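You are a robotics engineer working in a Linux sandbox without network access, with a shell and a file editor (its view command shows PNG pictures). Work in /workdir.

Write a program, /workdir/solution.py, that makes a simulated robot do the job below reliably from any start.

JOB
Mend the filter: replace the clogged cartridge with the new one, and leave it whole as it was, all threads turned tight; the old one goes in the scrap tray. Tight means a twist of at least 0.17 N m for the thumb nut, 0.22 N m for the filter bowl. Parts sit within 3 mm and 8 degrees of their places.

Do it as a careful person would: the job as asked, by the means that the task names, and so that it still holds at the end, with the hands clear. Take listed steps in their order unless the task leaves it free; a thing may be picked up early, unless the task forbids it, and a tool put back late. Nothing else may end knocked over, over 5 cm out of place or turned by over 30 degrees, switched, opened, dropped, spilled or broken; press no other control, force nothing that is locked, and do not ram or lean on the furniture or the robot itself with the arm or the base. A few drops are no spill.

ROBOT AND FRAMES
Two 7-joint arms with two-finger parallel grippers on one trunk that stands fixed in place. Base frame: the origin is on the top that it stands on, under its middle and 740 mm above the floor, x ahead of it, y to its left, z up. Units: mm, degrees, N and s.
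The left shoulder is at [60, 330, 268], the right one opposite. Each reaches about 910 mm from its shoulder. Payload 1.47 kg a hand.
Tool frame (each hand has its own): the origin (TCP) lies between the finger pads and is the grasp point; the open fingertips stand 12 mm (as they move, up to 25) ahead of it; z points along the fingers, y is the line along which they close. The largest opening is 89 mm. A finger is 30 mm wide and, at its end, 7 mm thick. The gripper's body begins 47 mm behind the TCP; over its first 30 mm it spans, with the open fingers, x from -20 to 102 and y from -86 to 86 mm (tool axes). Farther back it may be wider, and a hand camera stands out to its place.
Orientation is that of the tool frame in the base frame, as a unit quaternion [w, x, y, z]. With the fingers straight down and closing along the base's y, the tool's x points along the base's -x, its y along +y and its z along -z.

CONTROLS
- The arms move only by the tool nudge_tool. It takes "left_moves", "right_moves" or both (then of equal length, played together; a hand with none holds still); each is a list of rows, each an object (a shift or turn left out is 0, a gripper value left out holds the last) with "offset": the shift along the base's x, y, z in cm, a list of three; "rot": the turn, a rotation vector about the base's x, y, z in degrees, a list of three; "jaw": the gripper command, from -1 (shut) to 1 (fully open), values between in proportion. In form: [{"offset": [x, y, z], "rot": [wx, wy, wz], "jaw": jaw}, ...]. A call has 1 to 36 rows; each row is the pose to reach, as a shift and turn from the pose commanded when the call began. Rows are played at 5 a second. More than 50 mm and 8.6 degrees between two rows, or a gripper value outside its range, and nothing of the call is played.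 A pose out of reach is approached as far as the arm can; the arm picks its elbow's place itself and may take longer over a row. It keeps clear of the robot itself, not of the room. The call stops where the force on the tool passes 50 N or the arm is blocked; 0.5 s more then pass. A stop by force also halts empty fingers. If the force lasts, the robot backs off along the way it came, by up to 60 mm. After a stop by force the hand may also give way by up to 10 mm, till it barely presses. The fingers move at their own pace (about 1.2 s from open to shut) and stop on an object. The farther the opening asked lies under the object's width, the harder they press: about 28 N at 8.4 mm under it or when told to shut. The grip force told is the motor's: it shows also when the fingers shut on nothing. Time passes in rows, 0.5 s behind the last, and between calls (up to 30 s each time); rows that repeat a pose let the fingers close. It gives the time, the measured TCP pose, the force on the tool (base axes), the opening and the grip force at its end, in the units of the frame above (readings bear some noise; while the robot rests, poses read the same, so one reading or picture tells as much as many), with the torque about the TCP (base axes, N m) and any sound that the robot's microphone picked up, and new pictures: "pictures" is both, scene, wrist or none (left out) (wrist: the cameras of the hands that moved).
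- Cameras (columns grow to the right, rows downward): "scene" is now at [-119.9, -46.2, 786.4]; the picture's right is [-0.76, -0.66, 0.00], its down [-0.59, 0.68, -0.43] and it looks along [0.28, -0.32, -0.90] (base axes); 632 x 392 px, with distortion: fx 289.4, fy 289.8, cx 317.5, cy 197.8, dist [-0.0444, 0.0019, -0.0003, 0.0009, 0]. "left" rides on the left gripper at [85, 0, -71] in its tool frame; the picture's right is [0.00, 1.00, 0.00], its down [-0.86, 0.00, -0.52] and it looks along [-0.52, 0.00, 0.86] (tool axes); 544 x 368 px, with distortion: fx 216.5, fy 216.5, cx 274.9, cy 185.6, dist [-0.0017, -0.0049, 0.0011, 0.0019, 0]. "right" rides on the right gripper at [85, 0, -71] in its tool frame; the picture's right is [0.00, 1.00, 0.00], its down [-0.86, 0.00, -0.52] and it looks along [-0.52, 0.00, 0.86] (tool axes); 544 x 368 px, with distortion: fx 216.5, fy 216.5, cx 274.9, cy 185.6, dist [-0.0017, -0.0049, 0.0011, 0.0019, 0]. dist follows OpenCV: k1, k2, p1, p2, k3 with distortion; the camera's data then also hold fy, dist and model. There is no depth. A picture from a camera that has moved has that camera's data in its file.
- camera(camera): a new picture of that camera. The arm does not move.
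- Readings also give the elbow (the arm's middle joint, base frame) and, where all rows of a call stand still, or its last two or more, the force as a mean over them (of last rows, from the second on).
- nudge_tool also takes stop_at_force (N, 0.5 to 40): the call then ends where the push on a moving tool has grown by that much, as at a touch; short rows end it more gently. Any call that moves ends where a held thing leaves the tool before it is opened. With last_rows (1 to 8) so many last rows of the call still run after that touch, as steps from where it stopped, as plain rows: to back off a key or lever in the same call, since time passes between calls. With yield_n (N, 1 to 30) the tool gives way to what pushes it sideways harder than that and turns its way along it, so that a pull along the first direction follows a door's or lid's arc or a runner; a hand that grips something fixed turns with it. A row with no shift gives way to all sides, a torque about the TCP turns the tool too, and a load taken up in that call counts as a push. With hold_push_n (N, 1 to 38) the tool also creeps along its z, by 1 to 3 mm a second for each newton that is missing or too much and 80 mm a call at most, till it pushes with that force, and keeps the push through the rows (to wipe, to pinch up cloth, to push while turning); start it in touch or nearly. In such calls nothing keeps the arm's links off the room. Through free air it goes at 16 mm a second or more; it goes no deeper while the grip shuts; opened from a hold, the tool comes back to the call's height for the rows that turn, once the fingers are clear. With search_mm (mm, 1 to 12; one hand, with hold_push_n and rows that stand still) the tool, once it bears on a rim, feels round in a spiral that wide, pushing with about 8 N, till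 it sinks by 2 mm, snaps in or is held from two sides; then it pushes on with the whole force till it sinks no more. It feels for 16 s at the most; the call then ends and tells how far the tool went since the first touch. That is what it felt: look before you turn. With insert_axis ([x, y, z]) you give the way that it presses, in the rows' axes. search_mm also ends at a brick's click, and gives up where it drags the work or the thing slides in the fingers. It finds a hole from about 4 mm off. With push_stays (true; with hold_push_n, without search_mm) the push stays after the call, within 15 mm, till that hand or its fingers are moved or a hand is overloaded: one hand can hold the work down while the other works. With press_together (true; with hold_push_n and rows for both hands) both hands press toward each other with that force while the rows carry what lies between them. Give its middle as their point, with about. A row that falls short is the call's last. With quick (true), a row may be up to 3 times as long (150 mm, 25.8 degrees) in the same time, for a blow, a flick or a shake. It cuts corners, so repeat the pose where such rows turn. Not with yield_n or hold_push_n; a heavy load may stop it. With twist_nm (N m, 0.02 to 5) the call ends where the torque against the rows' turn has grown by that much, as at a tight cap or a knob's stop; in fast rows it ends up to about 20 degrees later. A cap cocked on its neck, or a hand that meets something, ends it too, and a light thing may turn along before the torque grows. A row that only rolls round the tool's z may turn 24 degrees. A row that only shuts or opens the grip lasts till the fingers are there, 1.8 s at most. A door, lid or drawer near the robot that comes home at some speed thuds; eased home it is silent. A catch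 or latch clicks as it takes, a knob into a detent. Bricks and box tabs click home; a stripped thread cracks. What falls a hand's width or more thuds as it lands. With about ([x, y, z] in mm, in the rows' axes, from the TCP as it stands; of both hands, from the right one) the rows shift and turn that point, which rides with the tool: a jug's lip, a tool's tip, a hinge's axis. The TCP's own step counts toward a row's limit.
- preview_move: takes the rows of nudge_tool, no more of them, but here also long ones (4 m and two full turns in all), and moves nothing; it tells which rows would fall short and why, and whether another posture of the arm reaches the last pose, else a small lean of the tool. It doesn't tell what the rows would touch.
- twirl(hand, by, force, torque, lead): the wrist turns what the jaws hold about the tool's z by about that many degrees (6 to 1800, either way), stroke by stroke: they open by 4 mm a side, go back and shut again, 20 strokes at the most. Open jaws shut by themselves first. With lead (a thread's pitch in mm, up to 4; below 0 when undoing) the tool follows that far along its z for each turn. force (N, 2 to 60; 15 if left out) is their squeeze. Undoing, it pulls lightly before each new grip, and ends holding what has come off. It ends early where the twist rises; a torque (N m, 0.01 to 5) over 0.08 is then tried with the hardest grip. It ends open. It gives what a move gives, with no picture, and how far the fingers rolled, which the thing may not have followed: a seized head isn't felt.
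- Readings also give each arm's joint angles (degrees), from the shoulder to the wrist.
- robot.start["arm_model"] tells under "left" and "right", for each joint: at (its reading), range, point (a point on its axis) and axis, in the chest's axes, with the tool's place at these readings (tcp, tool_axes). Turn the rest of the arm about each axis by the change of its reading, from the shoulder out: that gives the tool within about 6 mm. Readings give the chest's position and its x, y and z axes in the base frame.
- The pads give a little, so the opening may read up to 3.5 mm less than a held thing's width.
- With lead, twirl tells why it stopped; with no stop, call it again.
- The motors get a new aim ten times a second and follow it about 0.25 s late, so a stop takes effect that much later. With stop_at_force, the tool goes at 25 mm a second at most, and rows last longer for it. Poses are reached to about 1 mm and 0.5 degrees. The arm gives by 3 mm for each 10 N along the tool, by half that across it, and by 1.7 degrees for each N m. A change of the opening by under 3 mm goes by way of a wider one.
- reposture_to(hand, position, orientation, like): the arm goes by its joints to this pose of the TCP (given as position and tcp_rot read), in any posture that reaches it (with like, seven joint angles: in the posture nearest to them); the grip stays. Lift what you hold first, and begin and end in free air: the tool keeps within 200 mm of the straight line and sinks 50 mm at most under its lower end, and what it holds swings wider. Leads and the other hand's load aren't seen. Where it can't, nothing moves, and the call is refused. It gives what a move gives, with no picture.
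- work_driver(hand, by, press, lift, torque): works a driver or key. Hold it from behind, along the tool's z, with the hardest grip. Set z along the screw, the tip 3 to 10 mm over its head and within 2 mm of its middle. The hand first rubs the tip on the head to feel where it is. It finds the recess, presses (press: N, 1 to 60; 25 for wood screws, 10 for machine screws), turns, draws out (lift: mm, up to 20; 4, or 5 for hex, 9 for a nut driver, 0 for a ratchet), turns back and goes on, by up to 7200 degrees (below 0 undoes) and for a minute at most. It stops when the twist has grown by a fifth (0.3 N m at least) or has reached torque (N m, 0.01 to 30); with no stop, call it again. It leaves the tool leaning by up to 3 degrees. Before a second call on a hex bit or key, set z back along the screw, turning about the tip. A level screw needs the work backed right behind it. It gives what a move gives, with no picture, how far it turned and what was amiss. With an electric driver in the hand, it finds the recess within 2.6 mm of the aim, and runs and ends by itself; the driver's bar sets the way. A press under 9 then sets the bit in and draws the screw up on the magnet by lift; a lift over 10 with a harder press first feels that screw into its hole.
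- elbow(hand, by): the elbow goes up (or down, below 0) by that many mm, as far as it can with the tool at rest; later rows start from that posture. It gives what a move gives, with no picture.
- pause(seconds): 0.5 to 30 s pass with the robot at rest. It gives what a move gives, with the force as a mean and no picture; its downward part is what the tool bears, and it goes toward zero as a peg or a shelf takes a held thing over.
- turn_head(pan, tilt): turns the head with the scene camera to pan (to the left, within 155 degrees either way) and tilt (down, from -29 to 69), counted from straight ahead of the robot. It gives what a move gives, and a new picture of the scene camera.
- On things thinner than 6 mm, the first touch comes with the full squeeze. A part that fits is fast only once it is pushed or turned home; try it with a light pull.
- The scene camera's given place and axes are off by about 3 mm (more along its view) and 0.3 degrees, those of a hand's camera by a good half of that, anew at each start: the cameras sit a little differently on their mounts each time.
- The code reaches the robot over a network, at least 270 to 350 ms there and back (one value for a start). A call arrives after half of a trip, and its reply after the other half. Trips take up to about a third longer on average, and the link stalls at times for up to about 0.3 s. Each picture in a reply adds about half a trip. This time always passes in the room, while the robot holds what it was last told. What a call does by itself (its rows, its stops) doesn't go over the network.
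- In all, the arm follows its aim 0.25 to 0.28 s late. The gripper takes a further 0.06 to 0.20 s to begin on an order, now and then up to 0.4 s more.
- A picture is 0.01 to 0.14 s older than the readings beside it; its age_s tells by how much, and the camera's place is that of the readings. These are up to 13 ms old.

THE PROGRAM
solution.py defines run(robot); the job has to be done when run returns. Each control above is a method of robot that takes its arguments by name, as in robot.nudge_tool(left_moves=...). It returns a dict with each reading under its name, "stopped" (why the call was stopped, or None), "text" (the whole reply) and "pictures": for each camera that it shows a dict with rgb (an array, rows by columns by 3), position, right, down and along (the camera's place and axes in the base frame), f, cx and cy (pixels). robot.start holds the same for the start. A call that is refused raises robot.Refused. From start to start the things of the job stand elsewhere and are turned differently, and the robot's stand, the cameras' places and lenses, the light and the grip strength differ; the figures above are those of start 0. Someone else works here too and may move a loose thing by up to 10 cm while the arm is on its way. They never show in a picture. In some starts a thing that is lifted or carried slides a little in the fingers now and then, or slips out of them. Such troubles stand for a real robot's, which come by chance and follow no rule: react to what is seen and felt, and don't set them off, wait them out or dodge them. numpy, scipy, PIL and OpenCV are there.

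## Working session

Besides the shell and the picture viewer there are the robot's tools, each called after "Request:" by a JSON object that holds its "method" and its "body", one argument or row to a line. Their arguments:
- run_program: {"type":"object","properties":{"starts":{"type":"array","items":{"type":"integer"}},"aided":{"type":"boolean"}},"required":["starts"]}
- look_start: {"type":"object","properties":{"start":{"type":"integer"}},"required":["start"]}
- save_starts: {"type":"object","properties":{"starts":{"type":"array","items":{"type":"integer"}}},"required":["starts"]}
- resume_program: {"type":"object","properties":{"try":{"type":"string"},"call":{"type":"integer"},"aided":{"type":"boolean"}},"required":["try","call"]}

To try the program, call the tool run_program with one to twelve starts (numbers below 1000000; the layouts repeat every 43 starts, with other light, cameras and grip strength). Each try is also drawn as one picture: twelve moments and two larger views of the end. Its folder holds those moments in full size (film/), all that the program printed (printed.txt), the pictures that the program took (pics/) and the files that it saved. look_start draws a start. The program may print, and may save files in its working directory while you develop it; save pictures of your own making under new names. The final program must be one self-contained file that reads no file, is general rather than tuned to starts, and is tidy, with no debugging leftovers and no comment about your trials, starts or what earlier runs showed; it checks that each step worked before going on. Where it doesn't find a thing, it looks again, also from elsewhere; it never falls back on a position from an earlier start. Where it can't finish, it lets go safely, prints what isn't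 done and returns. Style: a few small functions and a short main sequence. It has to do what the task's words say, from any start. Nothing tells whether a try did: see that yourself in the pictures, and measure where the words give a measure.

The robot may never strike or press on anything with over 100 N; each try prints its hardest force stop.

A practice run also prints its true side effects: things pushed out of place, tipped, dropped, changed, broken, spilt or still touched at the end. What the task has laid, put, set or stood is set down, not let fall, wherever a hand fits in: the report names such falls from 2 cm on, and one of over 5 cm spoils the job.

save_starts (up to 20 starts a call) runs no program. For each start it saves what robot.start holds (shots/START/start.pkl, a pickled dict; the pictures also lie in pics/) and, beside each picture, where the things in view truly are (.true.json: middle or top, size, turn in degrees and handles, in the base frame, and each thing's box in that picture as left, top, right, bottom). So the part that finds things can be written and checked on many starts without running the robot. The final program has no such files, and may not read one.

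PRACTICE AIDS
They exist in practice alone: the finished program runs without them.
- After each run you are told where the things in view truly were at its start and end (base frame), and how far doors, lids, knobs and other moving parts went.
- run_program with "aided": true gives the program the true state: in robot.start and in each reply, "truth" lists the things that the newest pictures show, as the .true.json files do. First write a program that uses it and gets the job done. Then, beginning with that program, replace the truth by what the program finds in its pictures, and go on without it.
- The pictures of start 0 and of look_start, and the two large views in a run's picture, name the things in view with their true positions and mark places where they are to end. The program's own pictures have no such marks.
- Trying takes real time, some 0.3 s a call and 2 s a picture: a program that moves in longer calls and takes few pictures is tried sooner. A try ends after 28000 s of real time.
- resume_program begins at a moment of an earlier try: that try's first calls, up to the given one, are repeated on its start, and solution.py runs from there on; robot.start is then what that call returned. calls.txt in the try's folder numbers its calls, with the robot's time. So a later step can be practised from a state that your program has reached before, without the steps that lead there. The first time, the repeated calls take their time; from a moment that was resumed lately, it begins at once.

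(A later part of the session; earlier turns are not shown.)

```bash
cd /workdir; wc -l src/*.py dev/*.py; cat src/1_body.py src/2_arm.py
```

```text
  131 src/1_body.py
  194 src/2_arm.py
  104 src/3_see.py
   56 src/4_things.py
  409 src/5_job.py
  114 dev/arm.py
   17 dev/e1.py
   20 dev/e2.py
   15 dev/e3.py
   20 dev/e4.py
   14 dev/e5.py
   75 dev/e6.py
   66 dev/e7.py
   60 dev/e8.py
   79 dev/e9.py
   30 dev/fake.py
   10 dev/ft.py
   54 dev/ft2.py
   30 dev/kin.py
   66 dev/log.py
   17 dev/per.py
   14 dev/pk.py
   54 dev/rig0.py
    8 dev/sheet.py
   16 dev/t1.py
   17 dev/t2.py
   19 dev/t3.py
   34 dev/util.py
 1743 total
import itertools
from collections import namedtuple
from dataclasses import dataclass

import cv2
import numpy as np
from scipy.spatial.transform import Rotation

# ---------------------------------------------------------------- the robot's body
# The right arm is described; the left one is its mirror image. Units: mm and degrees.
MIRROR = {"left": np.array([1.0, -1, 1]), "right": np.ones(3)}
OTHER = {"left": "right", "right": "left"}
SHOULDER = np.array([60.0, -330, 268])
LINKS = [((0, 0, 0), 0), ((0, 0, 0), -90), ((0, -293, 0), 90), ((52.5, 0, 0), 90),
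         ((77.5, -342.5, 0), 90), ((0, 0, 0), 90), ((76, 97, 0), -90)]  # offset, twist
TOOL = 150.0
JOINT_MIN = np.array([-170, -111, -170, 5, -170, -90, -170])
JOINT_MAX = np.array([170, 113, 170, 176, 170, 173, 170])
# Capsules (end, end, radius) in the frame of each link.
SHAPES = [
    [((0, 0, -260), (0, 0, 0), 49), ((0, 0, 0), (0, 65, 0), 52)],
    [((0, 0, 65), (0, -115, 65), 50), ((0, -125, 0), (0, -220, 0), 47)],
    [((0, 0, -80), (52, 0, 0), 47), ((52, 0, 0), (52, -65, 0), 48)],
    [((0, 0, 65), (70, -100, 50), 46), ((77, -110, 0), (77, -210, 0), 46)],
    [((0, 0, -140), (0, 65, -70), 35), ((0, 65, -70), (0, 60, 0), 39)],
    [((0, 0, 0), (76, 0, 0), 47), ((76, 0, 0), (76, 90, 0), 44)],
    [((0, 0, 10), (0, 0, 45), 44), ((0, -25, 68), (0, 25, 68), 38), ((60, 0, 58), (86, 0, 76), 22),
     ((-45, 0, 55), (-50, 0, 65), 27)]]
MAST = [((0, 0, 0), (0, 0, 30), 50), ((45, 0, 80), (-75, 0, 85), 32),
        ((0, 0, 90), (-140, 0, 620), 24), ((-140, 0, 620), (-140, 0, 740), 24),
        ((-135, -40, 790), (-135, 40, 790), 55)]


def balls_of(capsules):
    """Rows (x, y, z, radius) of balls that fill the capsules."""
    return np.array([[*c, r] for a, b, r in capsules
                     for c in np.linspace(a, b, 2 + int(np.linalg.norm(np.subtract(a, b)) / r / 1.2))])


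LINK_BALLS = [balls_of(shape) for shape in SHAPES]
LINK_END = np.cumsum([len(b) for b in LINK_BALLS])
MAST_BALLS = balls_of(MAST)


def turn(axis, degrees):
    """Rotation matrices about the x, y or z axis."""
    vector = np.multiply.outer(np.radians(degrees), np.eye(3)["xyz".index(axis)])
    return Rotation.from_rotvec(vector).as_matrix()


def downward(yaw):
    """The tool straight down, its camera on the side that `yaw` points to."""
    return turn("z", yaw) @ turn("x", 180)


def mirrored(hand, p, R):
    m = MIRROR[hand]
    return p * m, R * m[:, None] * m


def link_frames(Q):
    Q = np.atleast_2d(Q) * [1, 1, 1, -1, 1, 1, 1] + [0, 0, 0, 180, 0, 0, 0]
    p, R = np.tile(SHOULDER, (len(Q), 1)), np.tile(np.eye(3), (len(Q), 1, 1))
    for (offset, twist), q in zip(LINKS, Q.T):
        p, R = p + R @ offset, R @ turn("x", twist) @ turn("z", q)
        yield p, R


def tool_poses(hand, Q):
    *_, (p, R) = link_frames(Q)
    return mirrored(hand, p + TOOL * R[:, :, 2], R)


def tip_length(opening):
    """How far the fingertips stand ahead of the TCP."""
    return np.sqrt(55 ** 2 - (opening / 2 - 9) ** 2) - 30


def finger_balls(opening):
    """The fingers as balls in the tool frame."""
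    y, z = opening / 2, tip_length(opening)
    return np.array([[x, side * (y + out), z - back, r] for side in (-1, 1)
                     for x, out, back, r in ((-8, 4, 8, 9), (8, 4, 8, 9), (0, 8, 30, 16), (0, 20, 58, 22))])


def arm_balls(hand, Q, on_tool):
    """The arm and the balls that ride on its tool: an array of postures by balls by (x, y, z, radius)."""
    parts = LINK_BALLS[:6] + [np.vstack([LINK_BALLS[6], on_tool + [0, 0, TOOL, 0]])]
    centres = np.concatenate([p[:, None] + b[:, :3] @ R.transpose(0, 2, 1)
                              for (p, R), b in zip(link_frames(Q), parts)], axis=1)
    radii = np.broadcast_to(np.vstack(parts)[:, 3:], centres.shape[:2] + (1,))
    return np.concatenate([centres * MIRROR[hand], radii], axis=2)


def postures(hand, p, R, rolls):
    """Joint angles that reach the pose: an array of 4 branches by angles of the last joint by 7, NaN where none does."""
    p, R = mirrored(hand, np.asarray(p, float), R)
    R6 = R @ turn("z", -rolls) @ turn("x", 90)
    wrist = p - TOOL * R[:, 2] - R6 @ LINKS[6][0] - SHOULDER
    span = np.linalg.norm(wrist, axis=1)
    upper, fore = np.hypot(293, 52.5), np.hypot(342.5, 77.5)
    with np.errstate(invalid="ignore", divide="ignore"):
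        bend = np.arccos((span ** 2 - upper ** 2 - fore ** 2) / (2 * upper * fore))
        bend += np.arctan2(52.5, 293) + np.arctan2(77.5, 342.5)
        lean = np.arctan2(52.5 - 77.5 * np.cos(bend) + 342.5 * np.sin(bend),
                          293 + 77.5 * np.sin(bend) + 342.5 * np.cos(bend))
        u = wrist / span[:, None]
        along = np.sum(u * R6[:, :, 2], axis=1)
        e1 = (R6[:, :, 2] - along[:, None] * u) / np.sqrt(1 - along ** 2)[:, None]
        swivel = np.arccos(-along / np.sqrt(1 - along ** 2) / np.tan(bend - lean))
    fits = np.isfinite(swivel)
    bend, lean, swivel = (np.degrees(np.nan_to_num(a)) for a in (bend, lean, swivel))
    found = []
    for side in (1, -1):
        R3 = np.stack([e1, np.cross(u, e1), u], axis=2) @ turn("z", side * swivel) @ turn("y", -lean)
        V = (R3 @ turn("x", 90) @ turn("z", 180 - bend) @ turn("x", 90)).transpose(0, 2, 1) @ R6
        for s in (1, -1):
            q = np.degrees([np.arctan2(s * R3[:, 1, 2], s * R3[:, 0, 2]), s * np.arccos(R3[:, 2, 2].clip(-1, 1)),
                            np.arctan2(s * R3[:, 2, 1], -s * R3[:, 2, 0]), np.radians(bend),
                            np.arctan2(V[:, 0, 2], -V[:, 1, 2]), np.arctan2(V[:, 2, 0], V[:, 2, 1]),
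                            np.radians(rolls)]).T
            q[~fits | (q < JOINT_MIN).any(axis=1) | (q > JOINT_MAX).any(axis=1)] = np.nan
            found.append(q)
    return np.array(found)


def gaps(balls, others):
    """For each posture, the least gap between its balls and the other balls."""
    a, b = balls[..., :3], others[..., :3]
    square = (a * a).sum(-1)[..., :, None] + (b * b).sum(-1)[..., None, :] - 2 * a @ np.swapaxes(b, -1, -2)
    return (np.sqrt(square.clip(0)) - balls[..., 3:] - others[..., None, :, 3]).min(axis=(-1, -2))


# ---------------------------------------------------------------- moving
UP = np.array([0.0, 0, 1])
STILL = np.zeros(3)
OPEN = 89.0
PARK = np.array([120.0, -40, 0, 35, 0, -50, 0])  # stretched upward, leaning away from the work
WORK_X = (-200, 600)  # the arms stay between these, clear of a wall behind or ahead
OWN_MARGIN = 15  # the robot refuses to come nearer than about this to itself
STRIDE = np.array([40, 30, 60, 40, 60, 60, 120])  # the longest step of each joint in one call
NO_BALLS = np.zeros((0, 4))

# A way for an arm to come down from posture q to the pose (p, R), and to roll there by `sweep` either way.
Plan = namedtuple("Plan", "worth clear arm q p R sweep")


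class Trouble(Exception):
    """A step did not work."""


def moved(balls, p, R):
    return np.c_[balls[:, :3] @ R.T + p, balls[:, 3]]


class Arm:
    """One arm. `scene` holds the newest readings and the obstacles, and is shared by both arms."""

    def __init__(self, robot, name, scene):
        self.robot, self.name, self.scene = robot, name, scene
        self.held, self.load = None, NO_BALLS  # the part in the hand, and its balls in the tool frame
        self.random = np.random.default_rng(0)

    def call(self, control, **arguments):
        try:
            reply = getattr(self.robot, control)(**arguments)
        except self.robot.Refused as refusal:
            raise Trouble(f"{control} was refused: {refusal}") from refusal
        self.scene.readings.update(reply)
        return reply

    def read(self, what):
        return np.array(self.scene.readings[f"{self.name}_{what}"], float)

    position = property(lambda self: self.read("position"))
    joints = property(lambda self: self.read("joint angles"))
    opening = property(lambda self: float(self.read("gripper_width")))
    rotation = property(lambda self: Rotation.from_quat(np.roll(self.read("tcp_rot"), -1)).as_matrix())
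    other = property(lambda self: self.scene.arms[OTHER[self.name]])

    def balls(self, q=None):
        on_tool = np.vstack([finger_balls(self.opening), self.load])
        return arm_balls(self.name, self.joints if q is None else q, on_tool)[0]

    def nudge(self, steps, **options):
        """Play steps of (shift, rotation vector, opening or None); tell why they were stopped, if so."""
        rows = [{"offset": [float(v) / 10 for v in shift], "rot": [float(v) for v in rot],
                 **({} if opening is None else {"jaw": float(np.clip(2 * opening / OPEN - 1, -1, 1))})}
                for shift, rot, opening in steps]
        return self.call("nudge_tool", **{self.name + "_moves": rows}, **options)["stopped"]

    def grip(self, opening):
        self.nudge([(STILL, STILL, opening)] * 2)

    def roll(self, by, lead=0, rate=20, opening=None, **options):
        """Set the opening if one is given, then turn about the vertical while rising by `lead`."""
        first = [] if opening is None else [(STILL, STILL, opening)]
        shares = np.linspace(0, 1, 2 + int(abs(by) / rate))[1:]
        return self.nudge(first + [(UP * lead * f, UP * by * f, None) for f in shares], **options)

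    def slide(self, p, R=None, step=20, **options):
        """Go straight to the pose; tell why the move was stopped, if so."""
        shift = p - self.position
        rot = STILL if R is None else Rotation.from_matrix(R @ self.rotation.T).as_rotvec(degrees=True)
        n = min(34, 1 + int(max(np.linalg.norm(shift) / step, np.linalg.norm(rot) / 8)))
        return self.nudge([(shift * f, rot * f, None) for f in np.minimum(np.arange(1, n + 2) / n, 1)], **options)

    def move(self, p, R=None, **options):
        """Go straight to the pose and make sure of getting there."""
        for _ in range(3):
            stopped = self.slide(p, R, **options)
            miss = np.linalg.norm(p - self.position)
            if stopped or miss < 1.8:
                break
        askew = 0 if R is None else np.degrees(Rotation.from_matrix(R @ self.rotation.T).magnitude())
        if stopped or miss > 3 or askew > 3:
            raise Trouble(f"the {self.name} hand stopped {miss:.0f} mm short ({stopped or 'out of reach'})")

    def clearance(self, Q, other, opening=None, but=(), floor=0):
        """For each posture, the least gap to the robot itself, the things (but those named) and the room."""
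        fingers = finger_balls(self.opening if opening is None else opening)
        balls = arm_balls(self.name, Q, np.vstack([fingers, self.load]))
        hand = balls[:, :LINK_END[6] + len(fingers)]
        rest = np.vstack([MAST_BALLS, other])
        own = np.minimum(gaps(balls[:, LINK_END[3]:], balls[:, :LINK_END[1]]), gaps(hand[:, 5:], rest))
        moving = balls[:, LINK_END[0]:]
        x, z, r = moving[..., 0], moving[..., 2], moving[..., 3]
        index = np.arange(LINK_END[0], balls.shape[1])
        low = z - r - floor * (index >= LINK_END[3]) + 40 * (index >= LINK_END[6])
        room = np.min([low, x - r - WORK_X[0] + 20, WORK_X[1] - x - r + 20], axis=(0, 2))
        things = np.vstack([[0, 0, -999, 0], *(b for name, b in self.scene.obstacles.items() if name not in but)])
        return np.min([own - OWN_MARGIN, room, gaps(moving, things), gaps(balls[:, LINK_END[6]:], rest)], axis=0)

    def plan(self, poses, rise=0, sweep=0, opening=None, but=()):
        """The best way to come down by `rise` to one of the poses, with the other arm parked."""
        best, other = Plan(-np.inf, -np.inf, self, None, None, None, sweep), self.other.balls(PARK)
        rolls = np.arange(sweep - 160.0, 161 - sweep, 10)
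        for p, R in poses:
            Q = np.array([postures(self.name, p + UP * h, R, rolls).reshape(-1, 7)
                          for h in np.linspace(rise, 0, 1 + int(rise / 40))])
            Q = Q[:, abs(Q - Q[0]).max(axis=(0, 2)) < 60]
            if not Q.size:
                continue
            rolled = [Q[-1] + np.eye(7)[6] * a for a in np.linspace(-sweep, sweep, 2 + sweep // 15) if sweep]
            clear = self.clearance(np.vstack([*Q, *rolled]), other, opening, but).reshape(-1, Q.shape[1]).min(axis=0)
            to_limit = np.minimum(Q - JOINT_MIN, JOINT_MAX - Q).min(axis=(0, 2))
            worth = (np.minimum(clear, 25) + 2 * np.minimum(clear, 5) + 0.1 * np.minimum(clear, 60)
                     + 0.7 * np.minimum(to_limit, 15) - 0.05 * abs(Q[-1][:, [2, 4]]).sum(axis=1)
                     - 0.015 * abs(Q[0] - self.joints).sum(axis=1) - 20 * np.hypot(*R[:2, 2]))
            i = np.argmax(worth)
            if worth[i] > best.worth:
                best = Plan(worth[i], clear[i], self, Q[0, i], p, R, sweep)
        return best

    def raised(self, q, height):
        """The posture like q with the tool at least that high."""
        (p,), (R,) = tool_poses(self.name, q)
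        Q = np.vstack([postures(self.name, [p[0], p[1], max(p[2], height)], R, q[6:])[:, 0], q + 999])
        nearest = Q[np.nanargmin(abs(Q - q).sum(axis=1))]
        return nearest if abs(nearest - q).max() < 90 else q

    def route(self, goal, margin):
        """Postures that lead to the goal in straight, clear lines."""
        start, floor, other = self.joints, self.scene.floor, self.other.balls()
        at_ends = self.clearance([start, goal], other, floor=floor)

        def free(a, b):
            Q = np.linspace(a, b, 2 + int(abs(a - b).max() / 2.5))
            near_ends = [gap - 3 + 0.3 * abs(Q - end).max(axis=1) for gap, end in zip(at_ends, (start, goal))]
            return (self.clearance(Q, other, floor=floor) > np.minimum(margin, np.minimum(*near_ends))).all()

        def shortened(path):
            last = next(i for i in range(len(path) - 1, 0, -1) if i == 1 or free(path[0], path[i]))
            return [path[last]] + (shortened(path[last:]) if last < len(path) - 1 else [])

        for height in (0, 260, 330, 420):
            path = [start, self.raised(start, height), self.raised(goal, height), goal]
            if all(map(free, path, path[1:])):
                return shortened(path)
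        trees = [[[start]], [[goal]]]
        for i in range(1200):
            grown, met = trees[i % 2], trees[1 - i % 2]
            aim = start + (goal - start) * self.random.random() + self.random.normal(0, 15 + i / 12, 7)
            branch = min(grown, key=lambda b: np.linalg.norm(b[-1] - aim))
            q = branch[-1] + (aim - branch[-1]) * min(1, 30 / abs(aim - branch[-1]).max())
            q = np.clip(q, JOINT_MIN, JOINT_MAX)
            if free(branch[-1], q):
                grown.append(branch + [q])
                nearest = min(met, key=lambda b: np.linalg.norm(b[-1] - q))
                if free(q, nearest[-1]):
                    path = branch + [q] + nearest[::-1]
                    return shortened(path[::-1] if i % 2 else path)
        return None

    def repose(self, q):
        (p,), (R,) = tool_poses(self.name, q)
        reply = self.call("reposture_to", hand=self.name, position=p.tolist(), like=q.tolist(),
                          orientation=np.roll(Rotation.from_matrix(R).as_quat(), 1).tolist())
        if reply["stopped"]:
            raise Trouble(f"the {self.name} arm was stopped on its way ({reply['stopped']})")
        self.check_hold()

    def travel(self, goal):
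        """Go to a posture through free air."""
        path = next(filter(None, (self.route(goal, margin) for margin in (35, 20, 10))), None)
        if not path:
            raise Trouble(f"the {self.name} arm finds no clear way")
        for q in path:
            for stage in np.linspace(self.joints, q, 2 + int((abs(q - self.joints) / STRIDE).max()))[1:]:
                self.repose(stage)

    def park(self):
        if abs(self.joints - PARK).max() > 15:
            self.travel(PARK)

    def hover(self, plan):
        """Go to where the plan begins."""
        if plan.clear < -8:
            raise Trouble(f"the {self.name} hand has no room for the next step")
        self.other.park()
        self.travel(plan.q)

    def check_hold(self):
        if self.held and abs(self.opening - self.held.width) > 5:
            raise Trouble(f"the {self.held.name} is not in the {self.name} hand")
```

```bash
cd /workdir; cat src/3_see.py src/4_things.py
```

```text
# ---------------------------------------------------------------- seeing
TABLE_COLOUR = np.array([0.85, 1.0, 0.87], np.float32)


def ramp(value, low, high):
    return np.clip((value - low) / (high - low), 0, 1)


def colours_of(rgb):
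    """How much each pixel has of each colour, from 0 to 1.

    The green table and the white gripper at the picture's lower edge set the white balance and the brightness."""
    rgb = cv2.GaussianBlur(rgb.astype(np.float32) + 1, (0, 0), 0.7)
    greenness = rgb[..., 1] / np.maximum(rgb[..., 0], rgb[..., 2]) * (rgb[..., 1] > 45)
    table = greenness > (1 + np.percentile(greenness, 96)) / 2 + 0.01
    table, gripper = np.median(rgb[table], axis=0), np.median(rgb[-12:-4, 200:350], axis=(0, 1))
    gain = (TABLE_COLOUR / table) ** 0.6 * (gripper[1] / gripper / table[1]) ** 0.4
    hue, chroma, value = cv2.split(cv2.cvtColor(rgb * gain, cv2.COLOR_RGB2HSV))

    def tint(middle, spread, low, high):
        return ramp(abs((hue - middle + 180) % 360 - 180), spread + 4, spread - 4) * ramp(chroma, low, high)

    lit = ramp(value, 0.2, 0.35)
    green = tint(128, 32, 0.06, 0.11) * lit
    return {"green": green, "blue": tint(212, 32, 0.08, 0.4) * lit, "red": tint(358, 19, 0.15, 0.35) * lit,
            "brown": tint(31, 11, 0.4, 0.6) * lit, "yellow": tint(50, 11, 0.5, 0.7) * lit,
            "cream": tint(45, 40, 0.02, 0.07) * ramp(chroma, 0.4, 0.3) * lit, "black": ramp(value, 0.55, 0.35),
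            "grey": (1 - green) * ramp(chroma, 0.35, 0.25) * lit,
            "white": ramp(value, 1.0, 1.3) * (1 - green) * ramp(chroma, 0.25, 0.15)}


class View:
    """A picture of a hand camera."""

    def __init__(self, picture, balls):
        lens = np.array([[picture["f"], 0, picture["cx"]], [0, picture.get("fy", picture["f"]), picture["cy"]], [0, 0, 1]])
        self.colours = colours_of(cv2.undistort(picture["rgb"], lens, np.array(picture.get("dist", [0.0] * 5))))
        self.origin = np.array(picture["position"], float)
        self.matrix = lens @ np.array([picture["right"], picture["down"], picture["along"]])
        self.depth = np.zeros(picture["rgb"].shape[:2], np.float32)  # how far each pixel can see
        self.depth[3:-3, 3:-3] = 5000
        self.hide(balls)

    def hide(self, balls):
        """Note that nothing behind these balls shows."""
        rows, columns = self.depth.shape
        u, v = np.meshgrid(np.arange(1.5, columns, 4), np.arange(1.5, rows, 4))
        rays = np.dstack([u, v, np.ones_like(u)]) @ np.linalg.inv(self.matrix).T
        centres = balls[:, :3] - self.origin
        ahead, square = centres @ self.matrix[2], (centres ** 2).sum(axis=1)
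        along = rays / np.linalg.norm(rays, axis=2, keepdims=True) @ centres.T
        hit = (along > 0) & (square - along ** 2 < balls[:, 3] ** 2) & (square > (1.3 * balls[:, 3]) ** 2)
        nearest = np.where(hit, ahead, 5000).min(axis=2).astype(np.float32)
        self.depth = np.minimum(self.depth, cv2.resize(nearest, (columns, rows), interpolation=cv2.INTER_NEAREST))

    def sample(self, colour, places, points=STILL[None]):
        """For the points, put at each of the places: their colour, and whether they are in view."""
        a, b = np.float32((places - self.origin) @ self.matrix.T), np.float32(points @ self.matrix.T)
        u, v, ahead = (a[:, None, i] + b[:, i] for i in range(3))
        ahead = np.maximum(ahead, 1)
        u, v = u / ahead, v / ahead
        seen = (cv2.remap(self.depth, u, v, cv2.INTER_NEAREST) > ahead) & (ahead > 1)
        return cv2.remap(self.colours[colour], u, v, cv2.INTER_LINEAR) * seen, seen


def rings(radii, heights, count=16):
    """Points on circles about the z axis."""
    return np.array([turn("z", 360 / count * np.arange(count) + 7 * i) @ (r, 0, z)
                     for i, (r, z) in enumerate(itertools.product(radii, heights))]).reshape(-1, 3)


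def lattice(xs, ys, zs=(0,)):
    return np.array(list(itertools.product(xs, ys, zs)), float)


def frame(x, y, z):
    """Points round a level rectangle with these half sides."""
    return np.vstack([lattice((-x, x), np.linspace(-y, y, 7), [z]), lattice(np.linspace(-x, x, 9), (-y, y), [z])])


def likeness(views, looks, places, R):
    """How well the pictures agree with a thing at each of the places; `looks` are its (weight, colour, points)."""
    total = 0
    for weight, colour, points in looks:
        found, seen = np.sum([np.sum(view.sample(colour, places, points @ R.T), axis=2) for view in views], axis=0)
        doubt = 0.15 * len(points)  # what is out of view speaks neither for nor against the place
        total = total + weight * (found + 0.3 * doubt) / (seen + doubt)
    return total


def fit(views, looks, places, rotations, step, swing=0):
    """The best of the places (`step` apart) and rotations (`swing` apart), refined: (likeness, place, rotation)."""
    if not len(places):
        return -1, None, None
    while True:
        scores = np.array([likeness(views, looks, places, R) for R in rotations])
        i, j = np.unravel_index(scores.argmax(), scores.shape)
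        if step < 0.7:
            return scores[i, j], places[j], rotations[i]
        step, swing = step / 2, swing / 2
        places = places[j] + step * lattice(range(-2, 3), range(-2, 3))
        rotations = turn("z", np.unique([-swing, 0, swing])) @ rotations[i]


# ---------------------------------------------------------------- the things
# Each thing's frame has its origin in the middle of its foot. Its looks are a list of (weight, colour, points).
LEVEL = np.eye(3)


@dataclass(frozen=True, eq=False)
class Part:
    name: str
    width: float
    height: float
    seat: float  # the height of its foot in the whole filter
    reach: float  # how far below its top the fingertips go
    looks: list
    pitch: float = 0
    turns: float = 0
    twists: tuple = ()  # N m to tighten it with: the aim, then less in case that the fingers slip

    @property
    def balls(self):
        r = self.width / 2
        return balls_of([(UP * min(r / 2, self.height / 2), UP * max(self.height - r / 2, self.height / 2), 1.1 * r)])

    @property
    def hold(self):
        """The height of the TCP over its foot when it is held from straight above."""
        return self.height - self.reach + tip_length(self.width)


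def solid(colour, width, height):
    """The looks of a cylinder of one colour."""
    r, ends = width / 2, (1, height - 1)
    return [(1, colour, rings([r - 1], ends, 24)), (-1, colour, rings([r + 4], (-2, height + 2), 24))]


BOWL = Part("filter bowl", 57, 118, 50, 44, [(1.5, "blue", rings([28], [2, 5, 8], 24)),
                                             (-1.5, "blue", rings([19, 36], [4], 24))], 3, 3, (0.42, 0.3))
NUT = Part("thumb nut", 25, 13, 143, 11, solid("black", 25, 13), 1, 6, (0.28, 0.22))
PLATE = Part("seal plate", 37, 11, 132, 9, solid("red", 37, 11))
OLD = Part("clogged cartridge", 40, 70, 62, 32, solid("brown", 40, 70))
NEW = Part("new cartridge", 40, 70, 62, 32, [(1, "white", rings([11, 18], [70])), (-0.4, "white", rings([3], [70], 6)),
                                             (-0.6, "white", rings([24], [70])), (-0.5, "green", rings([17], [8, 30, 55]))])

Fixture = namedtuple("Fixture", "name looks balls")
FILTER = Fixture("filter", [(0.6, "blue", rings([27], [36, 44, 52])), (-0.4, "blue", rings([42], [44])),
                            (0.6, "red", rings([15, 17], [135, 142])), (-0.5, "red", rings([27], [137])),
                            (-0.3, "green", rings([20], [20, 80, 110]))],
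                 balls_of([((0, 0, 15), (0, 0, 45), 33), ((0, -62, 20), (0, 62, 20), 16), ((0, 0, 60), (0, 0, 152), 6)]))
TRAY = Fixture("scrap tray", [(1, "yellow", np.vstack([frame(50, 65, 4), frame(56, 71, 37)])),
                              (-1, "yellow", frame(70, 85, 38))],
               np.vstack([np.c_[frame(57, 72, z), np.full(32, 9)] for z in (12, 31)]))
CARD_POINTS = np.vstack([lattice(np.linspace(-190, 190, 11), [y], [z]) for y, z in (
    (-78, 12), (-56, 50), (-34, 88), (-11, 126), (11, 164), (33, 202), (52, 243), (0, 5), (75, 10), (70, 70), (62, 150))])
CARD = Fixture("leaflet", [(0.5, "cream", CARD_POINTS[::2]), (-1, "green", CARD_POINTS[::2]),
                           (0.7, "green", frame(232, 118, 0))], np.c_[CARD_POINTS, np.full(len(CARD_POINTS), 30)])
```

```bash
cd /workdir; cat src/5_job.py; cat dev/log.py; cat dev/build.sh
```

```text
# ---------------------------------------------------------------- knowing where things are
RISE = 135  # the hand and what it holds travel this high, over everything that is loose
TABLE = lattice(np.arange(-350, 651, 10), np.arange(-750, 751, 10))
TILTS = (-40, -20, 0, 20, 40)


class Scene:
    """The newest readings, both arms, and the pose of each thing that stands on the table or in the filter."""

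    def __init__(self, robot):
        self.readings = dict(robot.start)
        self.arms = {hand: Arm(robot, hand, self) for hand in OTHER}
        self.things, self.obstacles = {}, {}
        self.floor = 285  # nothing on the table is higher
        self.free = self.worker = None

    axis = property(lambda self: self.place(FILTER))

    def place(self, thing):
        return self.things[thing.name][1]

    def put(self, thing, place, R=LEVEL):
        self.things[thing.name] = thing, place, R
        self.obstacles[thing.name] = moved(thing.balls, place, R)

    def forget(self, thing):
        self.things.pop(thing.name, None)
        self.obstacles.pop(thing.name, None)

    def in_filter(self, part):
        return part.name in self.things and self.place(part)[2] > 40

    def view(self, arm):
        picture = arm.call("camera", camera=arm.name)["pictures"][arm.name]
        fixed = [self.obstacles[name] for name in (FILTER.name, CARD.name) if name in self.obstacles]
        return View(picture, np.vstack([MAST_BALLS, arm.balls(), arm.other.balls(), *fixed]))


def overviews(scene, x):
    """Four pictures of the table from high up."""
    views = []
    for y in (400, 130):
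        for arm in sorted(scene.arms.values(), key=lambda arm: -abs(arm.position[1])):
            arm.travel(arm.plan([(np.array([x, -y, 450]) * MIRROR[arm.name], downward(0))]).q)
            views.append(scene.view(arm))
    return views


def survey(scene):
    """Find the free table, the leaflet, the filter, the tray and the new cartridge."""
    views = overviews(scene, 360)
    green = np.max([view.sample("green", TABLE)[0] for view in views], axis=0).reshape(101, 151) > 0.7
    green = cv2.morphologyEx(np.uint8(green), cv2.MORPH_OPEN, np.ones((3, 3)))
    scene.free = 10 * cv2.distanceTransform(np.pad(green, 1), cv2.DIST_L2, 5)[1:-1, 1:-1].ravel()
    on_table = TABLE[(TABLE[:, 1] > TABLE[scene.free > 30, 1].min()) & (TABLE[:, 1] < TABLE[scene.free > 30, 1].max())]
    score, place, R = fit(views, CARD.looks, on_table[(on_table % 30 == 0).all(axis=1)],
                          turn("z", np.r_[45:136:15, 225:316:15]), 30, 15)
    LOG.seen(CARD, score, place, R)
    if score > 0.4:
        scene.put(CARD, place, R)
        for view in views:
            view.hide(scene.obstacles[CARD.name])
    for thing in (FILTER, TRAY, NEW):
        score, place, R = fit(views, thing.looks, on_table, [LEVEL], 10)
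        scene.put(thing, LOG.seen(thing, score, place, R)[0])
    for part in (OLD, PLATE, NUT, BOWL):
        scene.put(part, scene.axis + UP * part.seat)
    scene.floor = RISE
    plans = [arm.plan(grasps(NUT, scene.axis + UP * NUT.seat), 32, 45, 39, on_filter(scene)) for arm in scene.arms.values()]
    scene.worker = max(plans, key=lambda plan: plan.worth).arm


def look_at(scene, arm, thing):
    """Note where the thing is now; tell how far that is from where it was believed to be."""
    _, before, R = scene.things[thing.name]
    view = scene.view(arm)
    score, place, R = fit([view], thing.looks, before + 5 * lattice(range(-24, 25), range(-24, 25)), [R], 5)
    place, R = LOG.seen(thing, score, place, R)
    scene.put(thing, place, R)
    return np.linalg.norm(place - before)


# ---------------------------------------------------------------- picking and setting down
def grasps(part, place, R=LEVEL, tilts=(0,)):
    """Tool poses that hold the part."""
    tools = [R @ downward(yaw) @ turn("y", tilt) for yaw in range(0, 360, 20) for tilt in tilts]
    tips = place + R[:, 2] * (part.height - part.reach)
    return [(tips - tip_length(part.width) * tool[:, 2], tool) for tool in tools if abs(tool[2, 1]) < 0.1]


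def on_filter(scene):
    return [FILTER.name] + [part.name for part in (OLD, NEW, PLATE, NUT, BOWL) if scene.in_filter(part)]


def take_hold(scene, arm, part):
    """Note that the hand holds the part."""
    _, place, R = scene.things[part.name]
    arm.held, arm.load = part, moved(moved(part.balls, place - arm.position, R), STILL, arm.rotation.T)
    scene.forget(part)
    arm.check_hold()


def let_go(scene, arm, place):
    part = arm.held
    arm.grip(part.width + 16)
    arm.held, arm.load = None, NO_BALLS
    scene.put(part, place)


def grasp_plan(scene, arm, part, tilts):
    _, place, R = scene.things[part.name]
    for sweep in (45, 0) if tilts == (0,) and arm is scene.worker else (0,):
        plan = arm.plan(grasps(part, place, R, tilts), RISE, sweep, part.width + 20, [part.name])
        if plan.clear > 8:
            break
    return plan


def pick(scene, part, plan):
    """Lift the part if it is where it is believed to be; tell whether it was. Two crossed grips centre it."""
    arm, before = plan.arm, scene.place(part)
    arm.grip(part.width + 20)
    arm.hover(plan)
    if look_at(scene, arm, part) > 12:
        return False
    p = plan.p + scene.place(part) - before
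    arm.move(p + UP * RISE, plan.R)
    arm.move(p, plan.R, step=5, stop_at_force=5)
    if plan.sweep:
        arm.roll(-45)
        arm.grip(0)
        arm.roll(90, opening=part.width + 14)
        arm.move(p, turn("z", 45) @ plan.R)
    arm.grip(0)
    take_hold(scene, arm, part)
    arm.move(p + UP * RISE)
    LOG.peek(arm)
    return True


def tilt_of(arm):
    return np.degrees(np.arctan2(arm.rotation[2, 0], -arm.rotation[2, 2]))


def free_spot(scene, arm, part, tilt, taker):
    """A plan to stand the part on the table, away from its edges and from all else, where `taker` can get it."""
    spots, free = TABLE[scene.free >= 40], scene.free[scene.free >= 40]
    tall = np.vstack([MAST_BALLS, *scene.obstacles.values(), *(each.balls(PARK)[:6] for each in scene.arms.values())])
    tall = tall[tall[:, 2] < 400]
    room = (np.linalg.norm(spots[:, None, :2] - tall[:, :2], axis=2) - tall[:, 3]).min(axis=1)
    merit = np.minimum(free, 80) + 2 * np.minimum(room, 110) - 0.1 * np.linalg.norm(spots - scene.axis, axis=1)
    for user in {arm, taker}:
        span = np.linalg.norm(spots - SHOULDER * MIRROR[user.name] * [1, 1, 0], axis=1)
        merit -= 2 * np.maximum(abs(span - 450) - 190, 0)
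    merit[(room < part.width / 2 + 20) | (spots[:, 0] < WORK_X[0] + 60) | (spots[:, 0] > WORK_X[1] - 60)] = -np.inf
    best = (-np.inf, None, None)
    for _ in range(12):
        spot = spots[merit.argmax()]
        plan = arm.plan(grasps(part, spot, tilts=[tilt]), RISE, 0, part.width + 16)
        clear = min(plan.clear, taker.plan(grasps(part, spot), RISE, 45 * (taker is scene.worker), part.width + 20).clear)
        best = max(best, (clear, plan, spot), key=lambda entry: entry[0])
        merit[np.linalg.norm(spots - spot, axis=1) < 45] = -np.inf
        if clear > 12 or merit.max() == -np.inf:
            break
    LOG.say('spot', part.name, best[2], round(best[0]), _)
    if best[1] is None:
        raise Trouble(f"there is no free spot for the {part.name}")
    return best[1:]


def lower(scene, arm, p, place):
    """Bring the held part down from above till it stands, let go, and rise."""
    arm.move(p + UP * 14, step=5, stop_at_force=5)
    if not arm.slide(p - UP * 12, step=0.9, stop_at_force=3):
        raise Trouble(f"the {arm.held.name} met no ground")
    LOG.peek(arm)
    let_go(scene, arm, place)
    arm.move(arm.position + UP * RISE)


def set_aside(scene, arm, tilt=0, taker=None):
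    """Stand the held part on a free spot of the table."""
    part = arm.held
    plan, spot = free_spot(scene, arm, part, tilt, taker or scene.worker)
    arm.hover(plan)
    arm.move(plan.p + UP * RISE, plan.R)
    LOG.peek(arm)
    lower(scene, arm, plan.p, spot)
    look_at(scene, arm, part)


def fetch(scene, arm, part):
    """Get the part into this hand, held from straight above; if need be it is first moved to a better spot."""
    for _ in range(6):
        plan = grasp_plan(scene, arm, part, (0,))
        LOG.say('fetch', part.name, arm.name, round(plan.clear, 1), plan.sweep)
        if plan.clear > 4:
            if pick(scene, part, plan):
                return
            continue
        plan = max((grasp_plan(scene, each, part, TILTS) for each in scene.arms.values()), key=lambda plan: plan.worth)
        LOG.say('  other', plan.arm.name, round(plan.clear, 1), plan.R)
        if pick(scene, part, plan):
            set_aside(scene, plan.arm, tilt_of(plan.arm), arm)
    raise Trouble(f"the {part.name} could not be picked up")


# ---------------------------------------------------------------- work on the filter
OVER_ROD = 175  # a part's foot clears the filter's rod at this height


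def over_filter(scene, part):
    """Bring the working hand over the filter, where it has the most room to turn the part."""
    arm, poses = scene.worker, grasps(part, scene.axis + UP * part.seat)
    for sweep in (75, 60, 45, 30) if part.pitch else (0,):
        plan = arm.plan(poses, OVER_ROD - part.seat, sweep, part.width + 14, on_filter(scene))
        if plan.clear > 1:
            break
    LOG.say('over', part.name, arm.name, sweep, round(plan.clear, 1))
    arm.hover(plan)
    return plan


def to_axis(scene, plan, z, side=0, **options):
    """Move the hand onto the filter's axis, rolled by `side` from the middle of its sweep."""
    arm, R = plan.arm, turn("z", side) @ plan.R
    by = Rotation.from_matrix(R @ arm.rotation.T).as_rotvec(degrees=True)[2]
    if abs(by) > 10:
        arm.roll(by)
    arm.move(scene.axis + UP * z, R, **options)


def feel_axis(scene, plan):
    """Fingers that shut on the bowl draw the hand onto the filter's axis, along the line on which they close."""
    arm, axis = plan.arm, scene.axis
    for side in (1, -1, 1, -1):
        to_axis(scene, plan, plan.p[2], side * min(plan.sweep, 45))
        arm.grip(0)
        if abs(arm.opening - BOWL.width) > 4:
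            raise Trouble("the fingers do not find the bowl")
        across = arm.rotation[:, 1] * [1, 1, 0]
        axis += across * ((arm.position - axis) @ across)
        LOG.say('axis', axis)
        arm.grip(BOWL.width + 14)


def held_fast(arm):
    """Pull lightly: does a thread hold the part?"""
    return bool(arm.slide(arm.position + UP * 9, step=2, stop_at_force=8))


def unscrew(scene, part, plan):
    """Undo the part in strokes till it comes up with the hand."""
    arm, stroke = plan.arm, 2 * plan.sweep
    lead = part.pitch * stroke / 360
    for k in range(int((part.turns + 3) * 360 / stroke)):
        to_axis(scene, plan, part.seat + part.hold + min(k * lead, part.pitch * part.turns), -plan.sweep)
        stopped = arm.roll(stroke, lead + 0.5, opening=0)
        if stopped or abs(arm.opening - part.width) > 4:
            raise Trouble(f"the {part.name} does not turn ({stopped or 'the fingers missed it'})")
        if not held_fast(arm):
            return
        arm.roll(-stroke, opening=part.width + 14)
    raise Trouble(f"the {part.name} does not come off")


def take_off(scene, part):
    """Take the part off the filter and lift it clear of the rod."""
    arm = scene.worker
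    arm.grip(part.width + (24 if part is BOWL else 14))
    plan = over_filter(scene, part)
    if part is BOWL:
        to_axis(scene, plan, 225, step=5, stop_at_force=5)
        look_at(scene, arm, FILTER)
    to_axis(scene, plan, OVER_ROD + part.hold if part is not BOWL else 200)
    to_axis(scene, plan, plan.p[2], step=5, stop_at_force=5)
    if part is BOWL:
        feel_axis(scene, plan)
    if part.pitch:
        unscrew(scene, part, plan)
    else:
        arm.grip(0)
    scene.put(part, arm.position - UP * part.hold)
    take_hold(scene, arm, part)
    arm.move(scene.axis + UP * (OVER_ROD + part.hold), step=5, stop_at_force=15)
    LOG.peek(arm)


def lower_onto(scene, part, plan):
    """Lower the held part onto its seat, or onto the start of its thread, feeling for the way where it bears early."""
    arm, z = plan.arm, part.seat + part.pitch * part.turns + part.hold
    to_axis(scene, plan, OVER_ROD + part.hold, plan.sweep)
    LOG.peek(arm)
    for _ in range(4):
        aim = arm.position * [1, 1, 0] + UP * z
        if part in (BOWL, NEW) and arm.position[2] > z + 20 and arm.slide(aim + UP * 18, step=4, stop_at_force=3):
            pass
        else:
            arm.slide(aim - UP * 8, step=1, stop_at_force=3)
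        arm.check_hold()
        LOG.peek(arm)
        if arm.position[2] < z + 1.5:
            return
        before = arm.position[2]
        arm.nudge([(STILL, STILL, None)] * 4, hold_push_n=8, search_mm=6)
        LOG.peek(arm)
        if arm.position[2] < z + 1.5 or (arm.position[2] > before - 1 and arm.position[2] < z + 5):
            return
    raise Trouble(f"the {part.name} does not go onto the filter")


def start_thread(scene, part, plan):
    """Turn the held part about the filter's axis under a light push; its thread must then hold it."""
    arm = plan.arm
    arm.roll(-2 * plan.sweep, rate=8, hold_push_n=4, twist_nm=0.15, about=((scene.axis - arm.position) * [1, 1, 0]).tolist())
    LOG.peek(arm)
    if not held_fast(arm):
        raise Trouble(f"the thread of the {part.name} did not take")


def tighten(scene, part, plan):
    """Screw the part down in strokes, then turn it slowly till the twist is there."""
    arm, stroke = plan.arm, 2 * plan.sweep
    lead, lift = part.pitch * stroke / 360, part.pitch * part.turns

    def turned_up_to(twist, by, lead, rate):
        arm.grip(part.width + 14)
        to_axis(scene, plan, part.seat + part.hold + lift, plan.sweep)
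        arm.grip(0)
        if abs(arm.opening - part.width) > 4:
            raise Trouble(f"the fingers missed the {part.name}")
        return "torque" in (arm.roll(-by, -lead, rate, twist_nm=twist) or "")

    for _ in range(int((part.turns + 2) * 360 / stroke)):
        lift = max(lift - lead, 0)
        if turned_up_to(0.09, stroke, lead, 18) and any(turned_up_to(twist, 60, 0, 2) for twist in part.twists):
            LOG.peek(arm)
            return arm.grip(part.width + 14)
    raise Trouble(f"the {part.name} does not get tight")


def top_of_filter(scene, plan, expected):
    """Feel with the fingertips, on both sides of the rod, how high the filter now stands."""
    arm, opening = plan.arm, 12
    to_axis(scene, plan, max(expected, 157) + 12 + tip_length(opening), step=5, stop_at_force=8)
    arm.grip(opening)
    arm.slide(scene.axis + UP * (expected - 8 + tip_length(opening)), step=1.5, stop_at_force=3)
    top = arm.position[2] - tip_length(opening)
    LOG.say('top', round(top, 1), expected)
    to_axis(scene, plan, OVER_ROD + 35)
    return top


def put_on(scene, part):
    """Put the held part in its place in the filter."""
    arm = scene.worker
    plan = over_filter(scene, part)
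    lower_onto(scene, part, plan)
    if part.pitch:
        start_thread(scene, part, plan)
    let_go(scene, arm, scene.axis + UP * part.seat)
    if part.pitch:
        tighten(scene, part, plan)
    expected = part.seat + part.height
    if abs(top_of_filter(scene, plan, expected) - expected) > 2.5:
        LOG.say('NOT SEATED')
    LOG.peek(arm)


def tray_plan(scene, arm):
    """A plan to stand the old cartridge in the tray, and the place there."""
    _, place, R = scene.things[TRAY.name]
    plans = [(arm.plan(grasps(OLD, spot), RISE, 0, OLD.width + 16, [TRAY.name]), spot)
             for spot in place + lattice((-18, 0, 18), (-32, 0, 32), [4])[::2] @ R.T]
    return max(plans, key=lambda entry: entry[0].worth - 0.3 * np.linalg.norm(entry[1] - place))


def scrap(scene):
    """Stand the old cartridge in the tray."""
    arm = scene.worker
    if tray_plan(scene, arm)[0].clear < 8:
        set_aside(scene, arm, taker=arm.other)
        arm = arm.other
        fetch(scene, arm, OLD)
    for _ in range(3):
        plan, spot = tray_plan(scene, arm)
        before = scene.place(TRAY)
        arm.hover(plan)
        if look_at(scene, arm, TRAY) < 15:
            shift = scene.place(TRAY) - before
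            arm.move(plan.p + shift + UP * RISE, plan.R)
            lower(scene, arm, plan.p + shift, spot + shift)
            look_at(scene, arm, OLD)
            return


def run(robot):
    scene = Scene(robot)
    survey(scene)
    for part in (BOWL, NUT, PLATE):
        take_off(scene, part)
        set_aside(scene, scene.worker)
    take_off(scene, OLD)
    scrap(scene)
    for part in (NEW, PLATE, NUT, BOWL):
        fetch(scene, scene.worker, part)
        put_on(scene, part)


import pickle as _pk, time as _time, sys as _sys
np.set_printoptions(precision=1, suppress=True, linewidth=220)
class Logged:
    def __init__(s, robot):
        s._r = robot; s.start = robot.start; s.Refused = robot.Refused; s.n = 0; s.truth = {}; s.f = open('log.txt', 'w'); s.np = 0; s.now = {}
        s.note(robot.start)
    def note(s, r):
        s.now.update({a: b for a, b in r.items() if a not in ('pictures', 'text')})
        for t in r.get('truth', []): s.truth[t['name']] = t
    def say(s, *a): print(*a, file=s.f, flush=True)
    def seen(s, thing, score, place, R):
        name = 'filter bowl' if thing.name == 'filter' else thing.name
        t = s.truth.get(name)
        if t is None:
            s.say('seen', thing.name, '%.2f' % score, place, 'no truth'); return place, R
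        true = np.array(t.get('centre', t.get('top'))) * [1, 1, 0] + [0, 0, place[2]]
        err = place - true
        s.say('seen', thing.name, '%.2f' % score, place, 'err', err[:2], 'tilt', t.get('tilt'), 'BAD' * int(np.linalg.norm(err) > 10))
        return (true if np.linalg.norm(err) > 10 else place), R
    def changes(s):
        now = {n: '%s(%d,%d,%d y%d t%d)' % (n[:5], *t.get('centre', t.get('top')), t.get('yaw', 0), t.get('tilt', 0)) for n, t in s.truth.items()}
        out = ' '.join(v for n, v in now.items() if s.__dict__.get('last', {}).get(n) != v); s.last = now
        return out
    def peek(s, arm):
        s.camera(camera=arm.name)
        t = s.truth.get(arm.held.name) if arm.held else None
        if t: s.say('   in hand', t['name'], (np.array(t['centre']) - arm.position) @ arm.rotation - [0, 0, arm.held.hold - arm.held.height / 2], 'tilt', t['tilt'])
    def __getattr__(s, name):
        def f(**k):
            s.n += 1; t0 = _time.time()
            fr = _sys._getframe(1); names = []
            while fr and len(names) < 7:
                if fr.f_code.co_name not in ('call', 'nudge', '<lambda>', 'run', '<module>', '_run_code', '_run_module_code', 'run_path', '_run_module_as_main', 'real_run'): names.append(fr.f_code.co_name)
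                fr = fr.f_back
            where = '<'.join(names[:4])
            h = k.get('hand') or k.get('camera') or ('left' if 'left_moves' in k else 'right')
            try: r = getattr(s._r, name)(**k)
            except s.Refused as e:
                s.say(s.n, name, where, 'REFUSED', e); raise
            s.note(r)
            for c, p in r.get('pictures', {}).items():
                s.np += 1
                _pk.dump(dict(pic=p, cam=c, call=s.n, where=where, now=dict(s.now), known=dict(s.truth)), open(f'p{s.n:03d}{c[0]}.pkl', 'wb'))
            if h + '_position' in r and name != 'camera':
                R = Rotation.from_quat(np.roll(r[h + '_tcp_rot'], -1)).as_matrix()
                opts = {a: b for a, b in k.items() if a not in ('left_moves', 'right_moves', 'hand', 'position', 'orientation', 'like')}
                extra = {a: b for a, b in r.items() if not a.startswith(('left_', 'right_', 'chest', 'head', 'stop', 'left joints', 'right joints')) and a not in ('t', 'text', 'truth', 'pictures')}
                s.say(s.n, f"t{r['t']:.0f}", h[0], where, np.array(r[h + '_position']), 'yaw%.0f tilt%.0f' % (np.degrees(np.arctan2(R[1, 0], R[0, 0])), np.degrees(np.arccos(min(1, -R[2, 2])))),
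                      'F', np.array(r.get(h + '_mean force', r[h + '_contact_force'])), 'Tz', r[h + '_torque'][2], 'w', r[h + '_gripper_width'], r[h + '_grip_force'],
                      'q', np.round(r[h + '_joint angles']).astype(int).tolist() if name == 'reposture_to' or extra else '', ('qerr%.0f' % abs(np.array(k['like']) - r[h + '_joint angles']).max()) if 'like' in k else '',
                      opts or '', (r['stopped'] or '')[:75].replace('stopped in row', 'STOP'), str(extra)[:230] if extra else '', r.get(h + " joints allow a turn about the tool's z of", ''))
            else:
                s.say(s.n, name, h, where, s.changes() if name == 'camera' else r['text'][:300])
            return r
        return f
real_run = run
def run(robot):
    global LOG
    LOG = Logged(robot)
    t0 = _time.process_time()
    try: real_run(LOG); LOG.say('END')
    except Exception as e:
        import traceback; LOG.say('CRASH', traceback.format_exc()); print('CRASH', repr(e)[:200])
    finally: LOG.say('cpu', round(_time.process_time() - t0, 1))
cd /workdir; cat src/1_body.py src/2_arm.py src/3_see.py src/4_things.py src/5_job.py dev/log.py > solution.py; python3 -c "exec(open('solution.py').read())"
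```

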